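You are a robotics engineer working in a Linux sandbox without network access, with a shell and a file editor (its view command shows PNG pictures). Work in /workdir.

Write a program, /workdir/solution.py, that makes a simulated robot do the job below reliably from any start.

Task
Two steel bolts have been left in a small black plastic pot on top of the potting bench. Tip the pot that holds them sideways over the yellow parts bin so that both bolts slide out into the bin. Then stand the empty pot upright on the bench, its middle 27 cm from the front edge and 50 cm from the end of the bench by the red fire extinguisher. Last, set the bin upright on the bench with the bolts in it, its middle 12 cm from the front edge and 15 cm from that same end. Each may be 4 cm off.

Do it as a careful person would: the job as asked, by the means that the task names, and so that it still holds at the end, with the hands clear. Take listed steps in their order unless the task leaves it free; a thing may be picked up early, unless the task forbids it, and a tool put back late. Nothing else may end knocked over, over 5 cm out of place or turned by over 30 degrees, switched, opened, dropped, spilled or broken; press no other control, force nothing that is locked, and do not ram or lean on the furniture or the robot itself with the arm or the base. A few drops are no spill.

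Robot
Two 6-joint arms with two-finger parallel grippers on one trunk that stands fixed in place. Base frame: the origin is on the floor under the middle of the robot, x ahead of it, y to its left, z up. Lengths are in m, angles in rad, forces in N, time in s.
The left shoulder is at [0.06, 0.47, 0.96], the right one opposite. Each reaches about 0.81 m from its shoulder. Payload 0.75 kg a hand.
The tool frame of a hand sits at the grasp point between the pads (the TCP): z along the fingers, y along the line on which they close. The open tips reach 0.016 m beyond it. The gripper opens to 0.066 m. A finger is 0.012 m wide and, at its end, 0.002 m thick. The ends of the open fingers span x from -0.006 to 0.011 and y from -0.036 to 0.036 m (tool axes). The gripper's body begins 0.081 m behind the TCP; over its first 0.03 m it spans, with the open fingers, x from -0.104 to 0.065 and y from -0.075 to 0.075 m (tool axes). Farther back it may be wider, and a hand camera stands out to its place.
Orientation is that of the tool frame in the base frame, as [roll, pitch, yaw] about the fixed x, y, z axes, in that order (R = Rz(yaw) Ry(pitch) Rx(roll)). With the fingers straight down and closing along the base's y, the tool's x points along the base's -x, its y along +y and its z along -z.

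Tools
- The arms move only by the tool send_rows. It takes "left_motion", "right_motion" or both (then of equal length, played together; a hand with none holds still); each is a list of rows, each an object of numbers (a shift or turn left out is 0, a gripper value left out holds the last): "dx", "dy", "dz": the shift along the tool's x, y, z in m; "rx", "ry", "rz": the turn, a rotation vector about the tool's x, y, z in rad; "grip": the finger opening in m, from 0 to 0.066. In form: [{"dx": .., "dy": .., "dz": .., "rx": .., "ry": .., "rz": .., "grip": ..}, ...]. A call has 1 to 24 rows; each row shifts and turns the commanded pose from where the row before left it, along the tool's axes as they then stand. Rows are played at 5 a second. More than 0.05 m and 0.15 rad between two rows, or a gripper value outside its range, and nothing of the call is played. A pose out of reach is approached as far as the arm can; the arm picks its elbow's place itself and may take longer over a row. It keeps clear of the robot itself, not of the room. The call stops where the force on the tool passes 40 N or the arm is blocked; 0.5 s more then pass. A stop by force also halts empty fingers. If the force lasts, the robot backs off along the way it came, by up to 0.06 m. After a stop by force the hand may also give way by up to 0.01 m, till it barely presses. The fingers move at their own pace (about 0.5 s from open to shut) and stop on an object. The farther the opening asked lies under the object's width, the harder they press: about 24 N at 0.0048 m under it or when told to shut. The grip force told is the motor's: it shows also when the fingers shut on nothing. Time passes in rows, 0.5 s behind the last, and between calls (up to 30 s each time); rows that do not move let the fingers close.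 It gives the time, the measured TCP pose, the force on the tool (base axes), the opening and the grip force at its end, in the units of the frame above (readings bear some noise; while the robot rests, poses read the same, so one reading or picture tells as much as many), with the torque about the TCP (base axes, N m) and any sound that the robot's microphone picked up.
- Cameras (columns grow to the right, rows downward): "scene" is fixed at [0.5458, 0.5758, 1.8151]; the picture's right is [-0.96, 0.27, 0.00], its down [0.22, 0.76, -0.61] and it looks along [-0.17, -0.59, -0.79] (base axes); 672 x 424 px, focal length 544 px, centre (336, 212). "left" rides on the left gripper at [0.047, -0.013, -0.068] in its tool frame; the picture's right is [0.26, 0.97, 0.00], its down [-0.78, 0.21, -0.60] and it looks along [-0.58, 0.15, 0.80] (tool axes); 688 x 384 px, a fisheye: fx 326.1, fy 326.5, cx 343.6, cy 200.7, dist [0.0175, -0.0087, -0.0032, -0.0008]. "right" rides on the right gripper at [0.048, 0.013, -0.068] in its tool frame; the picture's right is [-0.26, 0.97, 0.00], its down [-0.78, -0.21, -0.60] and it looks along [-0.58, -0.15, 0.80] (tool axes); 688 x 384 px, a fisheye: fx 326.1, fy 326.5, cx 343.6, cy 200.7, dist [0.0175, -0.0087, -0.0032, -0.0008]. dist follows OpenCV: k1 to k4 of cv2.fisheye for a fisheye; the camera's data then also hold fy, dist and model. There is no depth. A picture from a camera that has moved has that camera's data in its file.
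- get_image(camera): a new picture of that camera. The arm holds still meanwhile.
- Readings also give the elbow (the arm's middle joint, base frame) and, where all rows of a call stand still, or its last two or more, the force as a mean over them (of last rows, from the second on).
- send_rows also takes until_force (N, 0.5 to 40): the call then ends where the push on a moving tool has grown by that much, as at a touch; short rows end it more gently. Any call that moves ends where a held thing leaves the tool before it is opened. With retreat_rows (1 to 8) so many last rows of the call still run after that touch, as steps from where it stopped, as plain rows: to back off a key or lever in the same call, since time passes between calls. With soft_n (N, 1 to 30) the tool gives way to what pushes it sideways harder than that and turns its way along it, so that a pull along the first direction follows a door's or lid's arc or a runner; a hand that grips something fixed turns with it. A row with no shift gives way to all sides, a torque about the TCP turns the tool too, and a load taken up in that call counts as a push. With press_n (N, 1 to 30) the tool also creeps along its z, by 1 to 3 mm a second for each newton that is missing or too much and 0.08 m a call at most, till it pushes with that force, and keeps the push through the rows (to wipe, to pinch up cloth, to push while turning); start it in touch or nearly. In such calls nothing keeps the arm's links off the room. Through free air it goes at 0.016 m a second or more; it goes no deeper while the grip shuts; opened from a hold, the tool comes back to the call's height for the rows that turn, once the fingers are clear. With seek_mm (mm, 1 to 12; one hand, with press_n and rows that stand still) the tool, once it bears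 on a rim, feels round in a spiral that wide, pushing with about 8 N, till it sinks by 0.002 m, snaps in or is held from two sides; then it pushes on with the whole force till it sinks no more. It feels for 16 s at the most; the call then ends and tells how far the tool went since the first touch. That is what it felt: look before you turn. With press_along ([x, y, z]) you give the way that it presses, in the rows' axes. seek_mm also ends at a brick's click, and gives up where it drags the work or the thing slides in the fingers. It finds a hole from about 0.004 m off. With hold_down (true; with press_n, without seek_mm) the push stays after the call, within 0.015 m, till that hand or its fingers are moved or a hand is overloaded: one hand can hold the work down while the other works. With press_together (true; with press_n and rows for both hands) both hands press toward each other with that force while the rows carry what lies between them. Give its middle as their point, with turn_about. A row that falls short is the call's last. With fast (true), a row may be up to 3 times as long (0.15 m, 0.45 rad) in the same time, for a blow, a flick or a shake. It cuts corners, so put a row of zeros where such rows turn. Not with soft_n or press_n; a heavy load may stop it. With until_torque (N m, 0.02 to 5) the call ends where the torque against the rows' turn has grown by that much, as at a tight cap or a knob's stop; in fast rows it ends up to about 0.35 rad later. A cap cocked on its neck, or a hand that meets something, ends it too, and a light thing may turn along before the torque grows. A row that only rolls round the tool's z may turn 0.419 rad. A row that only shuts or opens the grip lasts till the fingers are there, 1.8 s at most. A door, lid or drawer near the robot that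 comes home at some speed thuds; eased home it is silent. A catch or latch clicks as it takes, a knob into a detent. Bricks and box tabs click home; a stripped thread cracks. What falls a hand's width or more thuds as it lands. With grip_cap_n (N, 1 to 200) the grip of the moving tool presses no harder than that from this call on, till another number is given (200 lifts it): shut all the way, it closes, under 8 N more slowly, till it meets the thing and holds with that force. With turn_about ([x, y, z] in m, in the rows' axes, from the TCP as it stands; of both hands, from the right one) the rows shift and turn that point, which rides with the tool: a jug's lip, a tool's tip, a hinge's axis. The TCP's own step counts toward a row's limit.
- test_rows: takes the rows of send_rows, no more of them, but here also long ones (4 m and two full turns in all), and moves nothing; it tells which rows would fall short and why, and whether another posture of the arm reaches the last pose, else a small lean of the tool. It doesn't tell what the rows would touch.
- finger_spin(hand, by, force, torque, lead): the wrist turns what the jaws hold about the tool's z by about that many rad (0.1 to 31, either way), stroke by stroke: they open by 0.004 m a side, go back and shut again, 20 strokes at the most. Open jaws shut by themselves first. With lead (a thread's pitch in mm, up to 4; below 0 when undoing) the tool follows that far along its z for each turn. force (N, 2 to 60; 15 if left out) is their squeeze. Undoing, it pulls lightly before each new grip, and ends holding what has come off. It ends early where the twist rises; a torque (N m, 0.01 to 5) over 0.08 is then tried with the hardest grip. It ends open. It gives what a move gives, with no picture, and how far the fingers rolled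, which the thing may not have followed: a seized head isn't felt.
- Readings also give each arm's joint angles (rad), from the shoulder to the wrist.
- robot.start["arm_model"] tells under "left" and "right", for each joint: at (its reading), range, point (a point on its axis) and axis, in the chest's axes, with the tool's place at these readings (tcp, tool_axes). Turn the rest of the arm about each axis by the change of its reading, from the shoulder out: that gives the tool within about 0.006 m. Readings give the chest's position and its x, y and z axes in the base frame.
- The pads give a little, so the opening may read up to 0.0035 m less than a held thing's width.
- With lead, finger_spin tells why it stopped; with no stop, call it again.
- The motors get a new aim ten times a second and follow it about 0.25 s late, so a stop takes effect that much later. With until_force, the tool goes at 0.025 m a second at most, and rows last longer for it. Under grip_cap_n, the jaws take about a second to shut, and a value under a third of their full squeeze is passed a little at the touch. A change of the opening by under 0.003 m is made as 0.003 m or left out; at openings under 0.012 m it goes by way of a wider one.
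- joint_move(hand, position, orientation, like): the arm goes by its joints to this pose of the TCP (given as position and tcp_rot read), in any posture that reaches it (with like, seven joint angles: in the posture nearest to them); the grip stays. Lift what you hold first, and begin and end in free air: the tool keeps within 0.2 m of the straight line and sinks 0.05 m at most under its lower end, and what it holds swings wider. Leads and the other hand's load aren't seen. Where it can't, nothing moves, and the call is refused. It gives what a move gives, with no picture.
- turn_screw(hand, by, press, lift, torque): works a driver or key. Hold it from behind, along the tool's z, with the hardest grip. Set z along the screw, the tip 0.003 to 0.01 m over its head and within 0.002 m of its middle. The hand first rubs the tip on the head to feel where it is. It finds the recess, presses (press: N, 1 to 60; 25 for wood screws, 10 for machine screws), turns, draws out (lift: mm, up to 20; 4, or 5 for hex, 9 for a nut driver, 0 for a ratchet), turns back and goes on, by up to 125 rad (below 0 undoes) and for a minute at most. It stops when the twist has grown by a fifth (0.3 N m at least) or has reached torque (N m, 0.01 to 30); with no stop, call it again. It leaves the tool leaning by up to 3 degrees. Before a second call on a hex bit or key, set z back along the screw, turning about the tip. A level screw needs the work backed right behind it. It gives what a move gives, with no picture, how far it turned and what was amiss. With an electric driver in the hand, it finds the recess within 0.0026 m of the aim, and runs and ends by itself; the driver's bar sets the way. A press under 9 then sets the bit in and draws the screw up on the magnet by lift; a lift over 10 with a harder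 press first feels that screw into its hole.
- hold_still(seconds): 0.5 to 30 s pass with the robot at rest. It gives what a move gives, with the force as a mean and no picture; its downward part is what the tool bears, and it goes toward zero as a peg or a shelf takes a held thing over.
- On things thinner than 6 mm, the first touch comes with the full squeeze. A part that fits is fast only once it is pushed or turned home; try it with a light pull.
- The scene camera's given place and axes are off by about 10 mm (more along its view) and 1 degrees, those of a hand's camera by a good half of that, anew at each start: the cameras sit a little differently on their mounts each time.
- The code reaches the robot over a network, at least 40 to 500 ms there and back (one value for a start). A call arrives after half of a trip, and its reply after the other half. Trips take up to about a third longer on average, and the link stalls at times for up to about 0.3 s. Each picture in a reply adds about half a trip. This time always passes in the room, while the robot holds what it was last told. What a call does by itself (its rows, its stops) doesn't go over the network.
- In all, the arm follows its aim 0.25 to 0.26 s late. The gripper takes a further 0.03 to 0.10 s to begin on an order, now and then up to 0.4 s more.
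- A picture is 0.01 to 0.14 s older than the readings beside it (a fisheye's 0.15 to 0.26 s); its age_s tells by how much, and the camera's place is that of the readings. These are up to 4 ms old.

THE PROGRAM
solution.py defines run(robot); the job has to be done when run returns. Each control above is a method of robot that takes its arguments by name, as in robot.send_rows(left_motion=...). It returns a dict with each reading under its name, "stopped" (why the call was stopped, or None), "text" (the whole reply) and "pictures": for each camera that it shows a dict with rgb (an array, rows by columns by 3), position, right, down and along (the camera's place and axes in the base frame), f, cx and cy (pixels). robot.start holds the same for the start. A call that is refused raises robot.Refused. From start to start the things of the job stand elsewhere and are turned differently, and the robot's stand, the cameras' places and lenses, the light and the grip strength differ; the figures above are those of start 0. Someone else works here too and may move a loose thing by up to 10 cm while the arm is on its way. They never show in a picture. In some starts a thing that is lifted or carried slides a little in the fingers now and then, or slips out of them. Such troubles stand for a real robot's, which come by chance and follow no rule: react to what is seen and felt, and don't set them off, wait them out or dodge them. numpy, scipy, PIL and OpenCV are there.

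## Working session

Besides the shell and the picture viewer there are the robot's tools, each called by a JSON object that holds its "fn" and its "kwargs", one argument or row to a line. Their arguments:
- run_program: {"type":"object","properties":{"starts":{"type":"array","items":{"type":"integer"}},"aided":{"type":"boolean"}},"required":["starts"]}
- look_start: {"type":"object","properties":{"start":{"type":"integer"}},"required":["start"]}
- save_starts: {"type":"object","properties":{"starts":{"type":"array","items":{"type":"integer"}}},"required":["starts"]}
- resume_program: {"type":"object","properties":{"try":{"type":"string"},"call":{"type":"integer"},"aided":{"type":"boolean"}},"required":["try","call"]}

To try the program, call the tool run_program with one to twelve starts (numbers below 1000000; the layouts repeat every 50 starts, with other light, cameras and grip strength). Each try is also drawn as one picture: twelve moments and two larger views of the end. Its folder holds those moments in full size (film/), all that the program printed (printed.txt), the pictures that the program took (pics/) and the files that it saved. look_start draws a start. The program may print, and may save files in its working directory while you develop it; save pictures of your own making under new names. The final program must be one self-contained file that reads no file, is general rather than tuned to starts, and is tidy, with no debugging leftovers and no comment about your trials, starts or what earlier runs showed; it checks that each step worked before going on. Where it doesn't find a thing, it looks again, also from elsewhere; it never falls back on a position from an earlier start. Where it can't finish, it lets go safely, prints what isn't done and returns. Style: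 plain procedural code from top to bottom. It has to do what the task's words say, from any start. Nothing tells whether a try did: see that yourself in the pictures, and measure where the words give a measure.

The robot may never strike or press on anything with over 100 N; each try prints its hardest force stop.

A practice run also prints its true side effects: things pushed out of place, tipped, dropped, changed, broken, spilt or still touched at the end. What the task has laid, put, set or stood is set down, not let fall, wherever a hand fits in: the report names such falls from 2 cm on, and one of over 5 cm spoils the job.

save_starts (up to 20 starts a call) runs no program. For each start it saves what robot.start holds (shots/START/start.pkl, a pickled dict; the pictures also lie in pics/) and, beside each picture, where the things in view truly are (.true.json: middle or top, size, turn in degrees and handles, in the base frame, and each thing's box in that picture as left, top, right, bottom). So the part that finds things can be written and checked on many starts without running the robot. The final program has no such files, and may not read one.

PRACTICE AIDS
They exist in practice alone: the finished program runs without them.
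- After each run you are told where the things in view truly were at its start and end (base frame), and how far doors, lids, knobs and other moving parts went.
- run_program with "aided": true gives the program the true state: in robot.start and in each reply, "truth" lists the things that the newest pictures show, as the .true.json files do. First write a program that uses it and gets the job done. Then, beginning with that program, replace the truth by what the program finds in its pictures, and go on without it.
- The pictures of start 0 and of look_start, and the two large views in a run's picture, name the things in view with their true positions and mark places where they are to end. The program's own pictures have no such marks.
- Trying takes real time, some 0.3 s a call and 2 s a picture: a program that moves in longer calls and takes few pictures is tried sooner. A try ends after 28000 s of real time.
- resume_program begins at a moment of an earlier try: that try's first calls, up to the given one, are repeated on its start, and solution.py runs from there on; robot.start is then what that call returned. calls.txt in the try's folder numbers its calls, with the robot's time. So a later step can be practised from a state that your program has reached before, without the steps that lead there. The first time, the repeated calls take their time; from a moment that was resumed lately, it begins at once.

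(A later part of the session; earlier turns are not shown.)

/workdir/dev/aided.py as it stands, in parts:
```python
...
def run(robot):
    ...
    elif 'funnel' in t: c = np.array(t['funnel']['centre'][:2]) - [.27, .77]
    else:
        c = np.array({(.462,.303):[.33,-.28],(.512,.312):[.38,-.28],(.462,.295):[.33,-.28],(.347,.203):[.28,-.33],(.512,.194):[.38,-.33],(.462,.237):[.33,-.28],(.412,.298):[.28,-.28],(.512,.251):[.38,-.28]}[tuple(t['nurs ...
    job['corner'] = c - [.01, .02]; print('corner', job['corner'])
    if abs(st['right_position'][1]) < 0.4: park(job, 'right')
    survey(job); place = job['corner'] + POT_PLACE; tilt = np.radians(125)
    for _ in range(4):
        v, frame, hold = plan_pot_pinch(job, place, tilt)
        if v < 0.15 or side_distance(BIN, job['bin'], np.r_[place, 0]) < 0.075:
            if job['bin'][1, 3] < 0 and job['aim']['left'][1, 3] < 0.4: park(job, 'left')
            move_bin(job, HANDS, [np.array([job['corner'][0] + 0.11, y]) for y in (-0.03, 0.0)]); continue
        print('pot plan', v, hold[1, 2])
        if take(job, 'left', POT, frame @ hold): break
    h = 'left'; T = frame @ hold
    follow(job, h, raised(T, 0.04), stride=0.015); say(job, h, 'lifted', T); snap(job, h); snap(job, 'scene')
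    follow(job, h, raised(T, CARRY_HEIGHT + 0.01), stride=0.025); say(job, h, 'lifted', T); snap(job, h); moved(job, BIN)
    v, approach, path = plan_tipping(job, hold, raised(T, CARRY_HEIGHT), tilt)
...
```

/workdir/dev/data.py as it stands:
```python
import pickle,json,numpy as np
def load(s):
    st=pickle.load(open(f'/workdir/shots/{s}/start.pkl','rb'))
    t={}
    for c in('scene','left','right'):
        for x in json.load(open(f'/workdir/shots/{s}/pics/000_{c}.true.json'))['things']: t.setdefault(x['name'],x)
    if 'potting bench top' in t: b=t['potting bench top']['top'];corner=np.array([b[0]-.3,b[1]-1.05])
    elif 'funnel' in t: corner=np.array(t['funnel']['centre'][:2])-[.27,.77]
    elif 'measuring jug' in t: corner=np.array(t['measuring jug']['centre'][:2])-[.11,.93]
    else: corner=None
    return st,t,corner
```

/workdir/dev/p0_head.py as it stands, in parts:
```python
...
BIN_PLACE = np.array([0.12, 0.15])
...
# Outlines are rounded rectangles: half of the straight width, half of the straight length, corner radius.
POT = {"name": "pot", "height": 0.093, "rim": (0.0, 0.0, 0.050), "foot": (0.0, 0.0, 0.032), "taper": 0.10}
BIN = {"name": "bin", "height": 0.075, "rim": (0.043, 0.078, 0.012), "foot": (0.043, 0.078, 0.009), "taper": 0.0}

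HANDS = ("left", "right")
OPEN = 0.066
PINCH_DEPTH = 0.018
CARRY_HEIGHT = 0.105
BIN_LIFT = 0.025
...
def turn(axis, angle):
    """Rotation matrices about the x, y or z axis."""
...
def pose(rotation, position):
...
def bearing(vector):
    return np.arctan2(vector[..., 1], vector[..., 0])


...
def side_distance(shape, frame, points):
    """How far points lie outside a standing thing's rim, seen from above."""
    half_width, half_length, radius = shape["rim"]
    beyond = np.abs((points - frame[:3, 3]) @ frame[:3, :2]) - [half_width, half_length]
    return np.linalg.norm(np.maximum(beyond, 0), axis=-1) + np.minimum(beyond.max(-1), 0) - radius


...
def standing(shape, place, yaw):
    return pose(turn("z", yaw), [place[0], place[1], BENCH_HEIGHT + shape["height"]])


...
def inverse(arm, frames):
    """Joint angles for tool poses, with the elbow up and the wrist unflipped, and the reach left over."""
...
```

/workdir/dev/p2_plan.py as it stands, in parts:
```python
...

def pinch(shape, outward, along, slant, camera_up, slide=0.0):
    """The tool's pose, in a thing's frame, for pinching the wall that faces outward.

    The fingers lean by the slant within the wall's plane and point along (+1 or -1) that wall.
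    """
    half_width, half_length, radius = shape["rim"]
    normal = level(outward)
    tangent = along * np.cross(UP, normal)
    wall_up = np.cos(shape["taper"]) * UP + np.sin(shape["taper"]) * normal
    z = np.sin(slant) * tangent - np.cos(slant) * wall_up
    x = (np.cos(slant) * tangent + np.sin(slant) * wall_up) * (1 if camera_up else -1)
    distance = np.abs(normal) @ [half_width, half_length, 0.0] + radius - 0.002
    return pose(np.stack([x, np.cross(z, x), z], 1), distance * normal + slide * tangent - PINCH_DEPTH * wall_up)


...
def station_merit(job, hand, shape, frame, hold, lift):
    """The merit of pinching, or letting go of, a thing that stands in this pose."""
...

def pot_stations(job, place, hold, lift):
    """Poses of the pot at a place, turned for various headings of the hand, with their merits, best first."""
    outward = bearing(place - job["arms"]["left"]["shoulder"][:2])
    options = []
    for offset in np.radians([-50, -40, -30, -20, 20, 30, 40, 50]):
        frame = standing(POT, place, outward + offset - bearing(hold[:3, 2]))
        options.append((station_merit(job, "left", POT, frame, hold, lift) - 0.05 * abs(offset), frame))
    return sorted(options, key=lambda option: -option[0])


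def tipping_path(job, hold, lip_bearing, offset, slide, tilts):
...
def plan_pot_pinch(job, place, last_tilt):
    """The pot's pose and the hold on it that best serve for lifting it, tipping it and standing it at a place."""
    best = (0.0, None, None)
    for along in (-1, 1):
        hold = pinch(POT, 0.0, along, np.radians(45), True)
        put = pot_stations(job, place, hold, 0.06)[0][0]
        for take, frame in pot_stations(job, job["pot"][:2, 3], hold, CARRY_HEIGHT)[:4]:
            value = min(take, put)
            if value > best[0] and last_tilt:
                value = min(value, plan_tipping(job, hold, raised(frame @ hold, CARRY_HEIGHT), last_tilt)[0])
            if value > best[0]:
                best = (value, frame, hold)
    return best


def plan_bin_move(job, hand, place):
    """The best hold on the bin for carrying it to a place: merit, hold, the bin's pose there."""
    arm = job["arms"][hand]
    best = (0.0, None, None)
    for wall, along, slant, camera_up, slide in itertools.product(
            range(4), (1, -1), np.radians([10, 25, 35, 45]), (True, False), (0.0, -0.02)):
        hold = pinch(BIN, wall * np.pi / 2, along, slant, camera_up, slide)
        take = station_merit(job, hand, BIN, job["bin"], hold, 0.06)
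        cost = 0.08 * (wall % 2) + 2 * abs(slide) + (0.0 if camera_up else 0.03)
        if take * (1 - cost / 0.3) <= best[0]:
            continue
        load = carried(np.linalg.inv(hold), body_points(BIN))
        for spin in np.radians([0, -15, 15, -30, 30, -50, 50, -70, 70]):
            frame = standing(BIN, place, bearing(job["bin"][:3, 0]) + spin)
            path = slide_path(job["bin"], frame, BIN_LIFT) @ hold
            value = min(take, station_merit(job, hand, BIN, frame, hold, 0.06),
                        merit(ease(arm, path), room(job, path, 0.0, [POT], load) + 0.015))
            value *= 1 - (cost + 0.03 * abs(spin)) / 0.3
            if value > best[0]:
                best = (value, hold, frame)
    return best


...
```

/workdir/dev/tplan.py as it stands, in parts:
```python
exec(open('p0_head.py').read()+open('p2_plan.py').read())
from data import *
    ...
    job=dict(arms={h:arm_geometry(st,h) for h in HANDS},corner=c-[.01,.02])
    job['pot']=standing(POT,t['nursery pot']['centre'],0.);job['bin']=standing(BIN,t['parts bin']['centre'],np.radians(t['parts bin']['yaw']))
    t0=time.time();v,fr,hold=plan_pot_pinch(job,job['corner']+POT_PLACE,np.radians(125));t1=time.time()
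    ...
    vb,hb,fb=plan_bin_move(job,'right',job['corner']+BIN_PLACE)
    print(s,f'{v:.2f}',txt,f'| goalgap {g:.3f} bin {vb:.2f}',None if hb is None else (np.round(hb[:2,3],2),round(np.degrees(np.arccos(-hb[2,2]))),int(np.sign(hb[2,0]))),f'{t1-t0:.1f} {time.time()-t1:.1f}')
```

```bash
cd /workdir/dev && python - <<'E'
import re
s=open('p0_head.py').read()
s=s.replace('''"taper": 0.10}''','''"taper": 0.10,
       "pinch": 0.010}''').replace('''"taper": 0.0}''','''"taper": 0.0,
       "pinch": 0.018}''').replace('PINCH_DEPTH = 0.018\n','')
open('p0_head.py','w').write(s)
s=open('p2_plan.py').read()
s=s.replace('PINCH_DEPTH * wall_up','shape["pinch"] * wall_up')
s=s.replace('''    for wall, along, slant, camera_up, slide in itertools.product(
            range(4), (1, -1), np.radians([10, 25, 35, 45]), (True, False), (0.0, -0.02)):
        hold = pinch(BIN, wall * np.pi / 2, along, slant, camera_up, slide)''','''    for wall, along, slant, slide in itertools.product(range(4), (1, -1), np.radians([-15, 0, 15, 25, 35, 45]),
                                                       (0.0, -0.02)):
        hold = pinch(BIN, wall * np.pi / 2, along, slant, slide)''')
s=s.replace('''        cost = 0.08 * (wall % 2) + 2 * abs(slide) + (0.0 if camera_up else 0.03)''','''        cost = 0.08 * (wall % 2) + 2 * abs(slide) + 0.03 * abs(slant - 0.4)''')
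s=s.replace('def pinch(shape, outward, along, slant, camera_up, slide=0.0):','def pinch(shape, outward, along, slant, slide=0.0):')
s=s.replace('''    x = (np.cos(slant) * tangent + np.sin(slant) * wall_up) * (1 if camera_up else -1)''','''    x = np.cos(slant) * tangent + np.sin(slant) * wall_up''')
s=s.replace('np.radians(45), True)','np.radians(45))')
s=s.replace('''def pot_stations(job, place, hold, lift):
    """Poses of the pot at a place, turned for various headings of the hand, with their merits, best first."""
    outward = bearing(place - job["arms"]["left"]["shoulder"][:2])
    options = []
    for offset in np.radians([-50, -40, -30, -20, 20, 30, 40, 50]):
        frame = standing(POT, place, outward + offset - bearing(hold[:3, 2]))
        options.append((station_merit(job, "left", POT, frame, hold, lift) - 0.05 * abs(offset), frame))''','''def pot_stations(job, place, hold, lift):
    """Poses of the pot at a place, turned for various headings of the hand, with their merits, best first."""
    arm = job["arms"]["left"]
    outward = bearing(place - arm["shoulder"][:2])
    joints = inverse(arm, job["aim"]["left"])[0]
    options = []
    for offset in np.radians([-50, -40, -30, -20, 20, 30, 40, 50]):
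        frame = standing(POT, place, outward + offset - bearing(hold[:3, 2]))
        effort = 0.05 * abs(offset) + 0.01 * np.abs(inverse(arm, frame @ hold)[0] - joints).max()
        options.append((station_merit(job, "left", POT, frame, hold, lift) - effort, frame))''')
open('p2_plan.py','w').write(s)
s=open('tplan.py').read()
s=s.replace("    job['pot']=standing(POT,t['nursery","    job['aim']={h:pose(turn('y',np.pi),job['arms'][h]['shoulder']+[.24,0,.2]) for h in HANDS}\n    job['pot']=standing(POT,t['nursery")
s=s.replace("round(np.degrees(np.arccos(-hb[2,2]))),int(np.sign(hb[2,0])))","round(np.degrees(np.arcsin(hb[2,0]))))")
open('tplan.py','w').write(s)
E
python tplan.py
```

```text
0 0.12 side -1 off   30 pour 0.12 off   35 lipz -1.011 len 0.96 | goalgap 0.099 bin 0.28 (array([0.05, 0.  ]), -15) 0.2 0.1
1 0.26 side -1 off   30 pour 0.30 off   35 lipz -0.895 len 0.28 | goalgap 0.041 bin 0.11 (array([0.  , 0.09]), 45) 0.0 0.1
2 0.26 side -1 off  -20 pour 0.30 off  -35 lipz -0.978 len 0.72 | goalgap 0.037 bin 0.30 (array([-0.05,  0.  ]), 15) 0.0 0.1
3 0.26 side -1 off   30 pour 0.30 off   45 lipz -0.917 len 0.15 | goalgap 0.028 bin 0.00 None 0.0 0.1
4 0.26 side -1 off   30 pour 0.30 off   35 lipz -1.005 len 0.56 | goalgap 0.080 bin 0.30 (array([0.05, 0.  ]), 15) 0.0 0.1
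5 0.26 side -1 off  -20 pour 0.30 off  -45 lipz -0.906 len 0.84 | goalgap 0.065 bin 0.25 (array([-0.05,  0.  ]), 35) 0.0 0.1
6 0.26 side -1 off   30 pour 0.30 off   35 lipz -0.857 len 0.19 | goalgap 0.019 bin 0.00 None 0.1 0.1
7 0.12 side -1 off   30 pour 0.12 off   37 lipz -1.015 len 0.71 | goalgap 0.150 bin 0.30 (array([-0.05,  0.  ]), 15) 0.3 0.1
8 0.26 side -1 off  -20 pour 0.30 off  -25 lipz -0.949 len 0.91 | goalgap 0.050 bin 0.17 (array([-0.  , -0.09]), 45) 0.0 0.1
9 0.26 side -1 off  -20 pour 0.30 off  -45 lipz -0.912 len 0.72 | goalgap 0.090 bin 0.28 (array([-0.05,  0.  ]), 25) 0.0 0.1
10 0.26 side -1 off  -20 pour 0.30 off  -24 lipz -0.946 len 0.43 | goalgap 0.084 bin 0.28 (array([0.05, 0.  ]), 25) 0.1 0.1
11 0.20 side -1 off   30 pour 0.20 off   35 lipz -1.057 len 0.94 | goalgap 0.123 bin 0.29 (array([0.05, 0.  ]), 0) 0.3 0.1
12 0.26 side -1 off   30 pour 0.30 off   35 lipz -0.967 len 0.26 | goalgap 0.059 bin 0.30 (array([-0.05,  0.  ]), 15) 0.1 0.1
13 0.26 side -1 off  -20 pour 0.30 off  -35 lipz -0.900 len 0.98 | goalgap 0.124 bin 0.18 (array([0.  , 0.09]), 45) 0.0 0.1
14 0.25 side -1 off   40 pour 0.30 off   35 lipz -0.906 len 0.93 | goalgap 0.026 bin 0.27 (array([0.05, 0.  ]), 25) 0.0 0.1
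15 0.01 side -1 off   30 pour 0.01 off   37 lipz -1.007 len 0.85 | goalgap 0.089 bin 0.28 (array([0.05, 0.  ]), -15) 0.3 0.1
16 0.26 side -1 off  -20 pour 0.30 off  -45 lipz -0.866 len 0.91 | goalgap 0.088 bin 0.18 (array([-0.  , -0.09]), 45) 0.0 0.1
17 0.26 side -1 off  -20 pour 0.30 off  -25 lipz -0.956 len 0.81 | goalgap 0.120 bin 0.30 (array([0.05, 0.  ]), 15) 0.0 0.1
18 0.26 side -1 off   30 pour 0.30 off   45 lipz -0.931 len 0.51 | goalgap 0.050 bin 0.23 (array([0.05, 0.02]), 45) 0.1 0.1
19 0.25 side -1 off   40 pour 0.30 off   35 lipz -0.923 len 0.91 | goalgap 0.014 bin 0.18 (array([0.  , 0.09]), 25) 0.0 0.2
20 0.26 side -1 off   30 pour 0.30 off   35 lipz -0.941 len 0.89 | goalgap 0.047 bin 0.30 (array([0.05, 0.  ]), 15) 0.0 0.1
21 0.26 side  1 off   20 pour 0.30 off   25 lipz -1.011 len 0.96 | goalgap 0.128 bin 0.30 (array([0.05, 0.  ]), 15) 0.1 0.1
22 0.26 side -1 off   30 pour 0.29 off   45 lipz -0.905 len 0.68 | goalgap -0.003 bin 0.04 (array([-0.02, -0.09]), 45) 0.1 0.1
23 0.26 side -1 off  -20 pour 0.30 off  -24 lipz -0.978 len 0.46 | goalgap 0.128 bin 0.30 (array([-0.05,  0.  ]), 15) 0.0 0.1
24 0.26 side -1 off   30 pour 0.30 off   35 lipz -0.877 len 0.73 | goalgap -0.006 bin 0.03 (array([0.  , 0.09]), 45) 0.0 0.1
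25 0.26 side -1 off  -20 pour 0.30 off  -25 lipz -0.885 len 0.96 | goalgap 0.029 bin 0.21 (array([0.  , 0.09]), 35) 0.0 0.1
26 0.17 side  1 off  -30 pour 0.17 off  -37 lipz -1.066 len 0.93 | goalgap 0.129 bin 0.29 (array([0.05, 0.  ]), 15) 0.3 0.1
27 0.26 side -1 off  -20 pour 0.30 off  -27 lipz -0.987 len 0.82 | goalgap 0.117 bin 0.30 (array([0.05, 0.  ]), 15) 0.1 0.1
28 0.26 side -1 off   30 pour 0.28 off   35 lipz -0.989 len 0.26 | goalgap 0.086 bin 0.28 (array([0.05, 0.  ]), 25) 0.1 0.1
29 0.26 side -1 off  -20 pour 0.29 off  -25 lipz -0.959 len 0.20 | goalgap 0.095 bin 0.22 (array([-0.  , -0.09]), 25) 0.1 0.1
30 0.26 side  1 off   20 pour 0.30 off   25 lipz -1.012 len 0.90 | goalgap 0.137 bin 0.30 (array([0.05, 0.  ]), 15) 0.1 0.1
31 0.00  | goalgap 0.167 bin 0.30 (array([0.05, 0.  ]), 15) 0.2 0.0
32 0.26 side -1 off   30 pour 0.30 off   35 lipz -0.914 len 0.18 | goalgap 0.079 bin 0.28 (array([-0.05,  0.  ]), 25) 0.0 0.1
33 0.26 side -1 off   30 pour 0.30 off   35 lipz -0.980 len 0.48 | goalgap 0.074 bin 0.30 (array([0.05, 0.  ]), 15) 0.1 0.1
34 0.26 side  1 off   20 pour 0.30 off   25 lipz -1.064 len 0.73 | goalgap 0.183 bin 0.30 (array([0.05, 0.  ]), 15) 0.1 0.1
35 0.25 side  1 off  -40 pour 0.25 off  -37 lipz -1.043 len 0.78 | goalgap 0.126 bin 0.30 (array([-0.05,  0.  ]), 15) 0.5 0.1
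36 0.26 side -1 off  -20 pour 0.30 off  -25 lipz -0.992 len 0.98 | goalgap 0.191 bin 0.30 (array([0.05, 0.  ]), 15) 0.1 0.1
37 0.26 side  1 off   20 pour 0.30 off   25 lipz -0.946 len 0.93 | goalgap 0.098 bin 0.18 (array([-0.  , -0.09]), 45) 0.1 0.1
38 0.26 side  1 off   20 pour 0.30 off   25 lipz -1.022 len 0.97 | goalgap 0.151 bin 0.30 (array([-0.05,  0.  ]), 15) 0.1 0.2
39 0.26 side -1 off   30 pour 0.30 off   35 lipz -0.945 len 0.95 | goalgap 0.074 bin 0.12 (array([-0.  , -0.09]), 45) 0.1 0.2
40 0.26 side -1 off  -20 pour 0.30 off  -25 lipz -0.941 len 0.86 | goalgap 0.129 bin 0.30 (array([0.05, 0.  ]), 15) 0.1 0.1
41 0.26 side -1 off  -20 pour 0.30 off  -25 lipz -0.976 len 0.91 | goalgap 0.154 bin 0.30 (array([-0.05,  0.  ]), 15) 0.1 0.2
42 0.26 side -1 off  -20 pour 0.30 off  -25 lipz -0.933 len 0.72 | goalgap 0.086 bin 0.29 (array([0.05, 0.  ]), 15) 0.1 0.1
43 0.26 side -1 off  -20 pour 0.30 off  -25 lipz -0.962 len 0.83 | goalgap 0.153 bin 0.30 (array([0.05, 0.  ]), 15) 0.1 0.1
44 0.26 side -1 off  -20 pour 0.30 off  -27 lipz -0.968 len 0.77 | goalgap 0.125 bin 0.28 (array([0.05, 0.  ]), 25) 0.1 0.1
45 0.00  | goalgap 0.146 bin 0.30 (array([0.05, 0.  ]), 15) 0.4 0.1
46 0.26 side -1 off  -20 pour 0.30 off  -45 lipz -0.958 len 0.82 | goalgap 0.108 bin 0.30 (array([0.05, 0.  ]), 15) 0.1 0.1
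47 0.26 side  1 off   20 pour 0.30 off   35 lipz -0.982 len 0.77 | goalgap 0.125 bin 0.30 (array([-0.05,  0.  ]), 15) 0.1 0.1
48 0.26 side -1 off  -20 pour 0.30 off  -45 lipz -0.871 len 0.89 | goalgap 0.083 bin 0.18 (array([0.  , 0.09]), 45) 0.1 0.1
49 0.26 side -1 off  -20 pour 0.30 off  -25 lipz -1.031 len 0.93 | goalgap 0.136 bin 0.30 (array([0.05, 0.  ]), 15) 0.1 0.1
```

```bash
cd /workdir/dev && python - <<'E'
s=open('aided.py').read()
s=s.replace("        if v < 0.15 or side_distance(BIN, job['bin'], np.r_[place, 0]) < 0.075:","        later = plan_bin_move(dict(job, pot=standing(POT, place, 0.0)), 'right', job['corner'] + BIN_PLACE)[0]\n        if v < 0.15 or later < 0.1 or side_distance(BIN, job['bin'], np.r_[place, 0]) < 0.08:")
open('aided.py','w').write(s)
E
cat p0_head.py p1_see.py p2_plan.py aided.py dbg.py > ../solution.py; python -c "exec(open('/workdir/solution.py').read())"; cat ../summ.py
```

```text
import pickle, json, numpy as np
from PIL import Image
for s in range(50):
    d=pickle.load(open(f'shots/{s}/start.pkl','rb'))
    t=sum([json.load(open(f'shots/{s}/pics/000_{c}.true.json'))['things'] for c in('scene','left','right')],[])
    g=lambda n:([x for x in t if x['name']==n]+[{}])[0]
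    p=g('nursery pot'); b=g('parts bin'); be=g('potting bench top')
    print(s,'pot',p.get('centre'),p.get('size'),'bin',b.get('centre'),b.get('size'),b.get('yaw'),'bench',be.get('top'),be.get('yaw'),'L',np.round(d['left_position'],2),'R',np.round(d['right_position'],2),'cam',np.round(d['pictures']['scene']['position'],2), {x['name'] for x in t if x['name'] not in('nursery pot','parts bin','potting bench top','medium hex bolt','measuring jug','funnel','clay pot')})
for k in range(5):
    im=Image.new('RGB',(672*3,424*4))
    for i in range(12):
        s=k*12+i
        if s>=50: break
        d=pickle.load(open(f'shots/{s}/start.pkl','rb'))
        im.paste(Image.fromarray(d['pictures']['scene']['rgb']),((i%3)*672,(i//3)*424))
    im.save(f'/tmp/m{k}.png')
```

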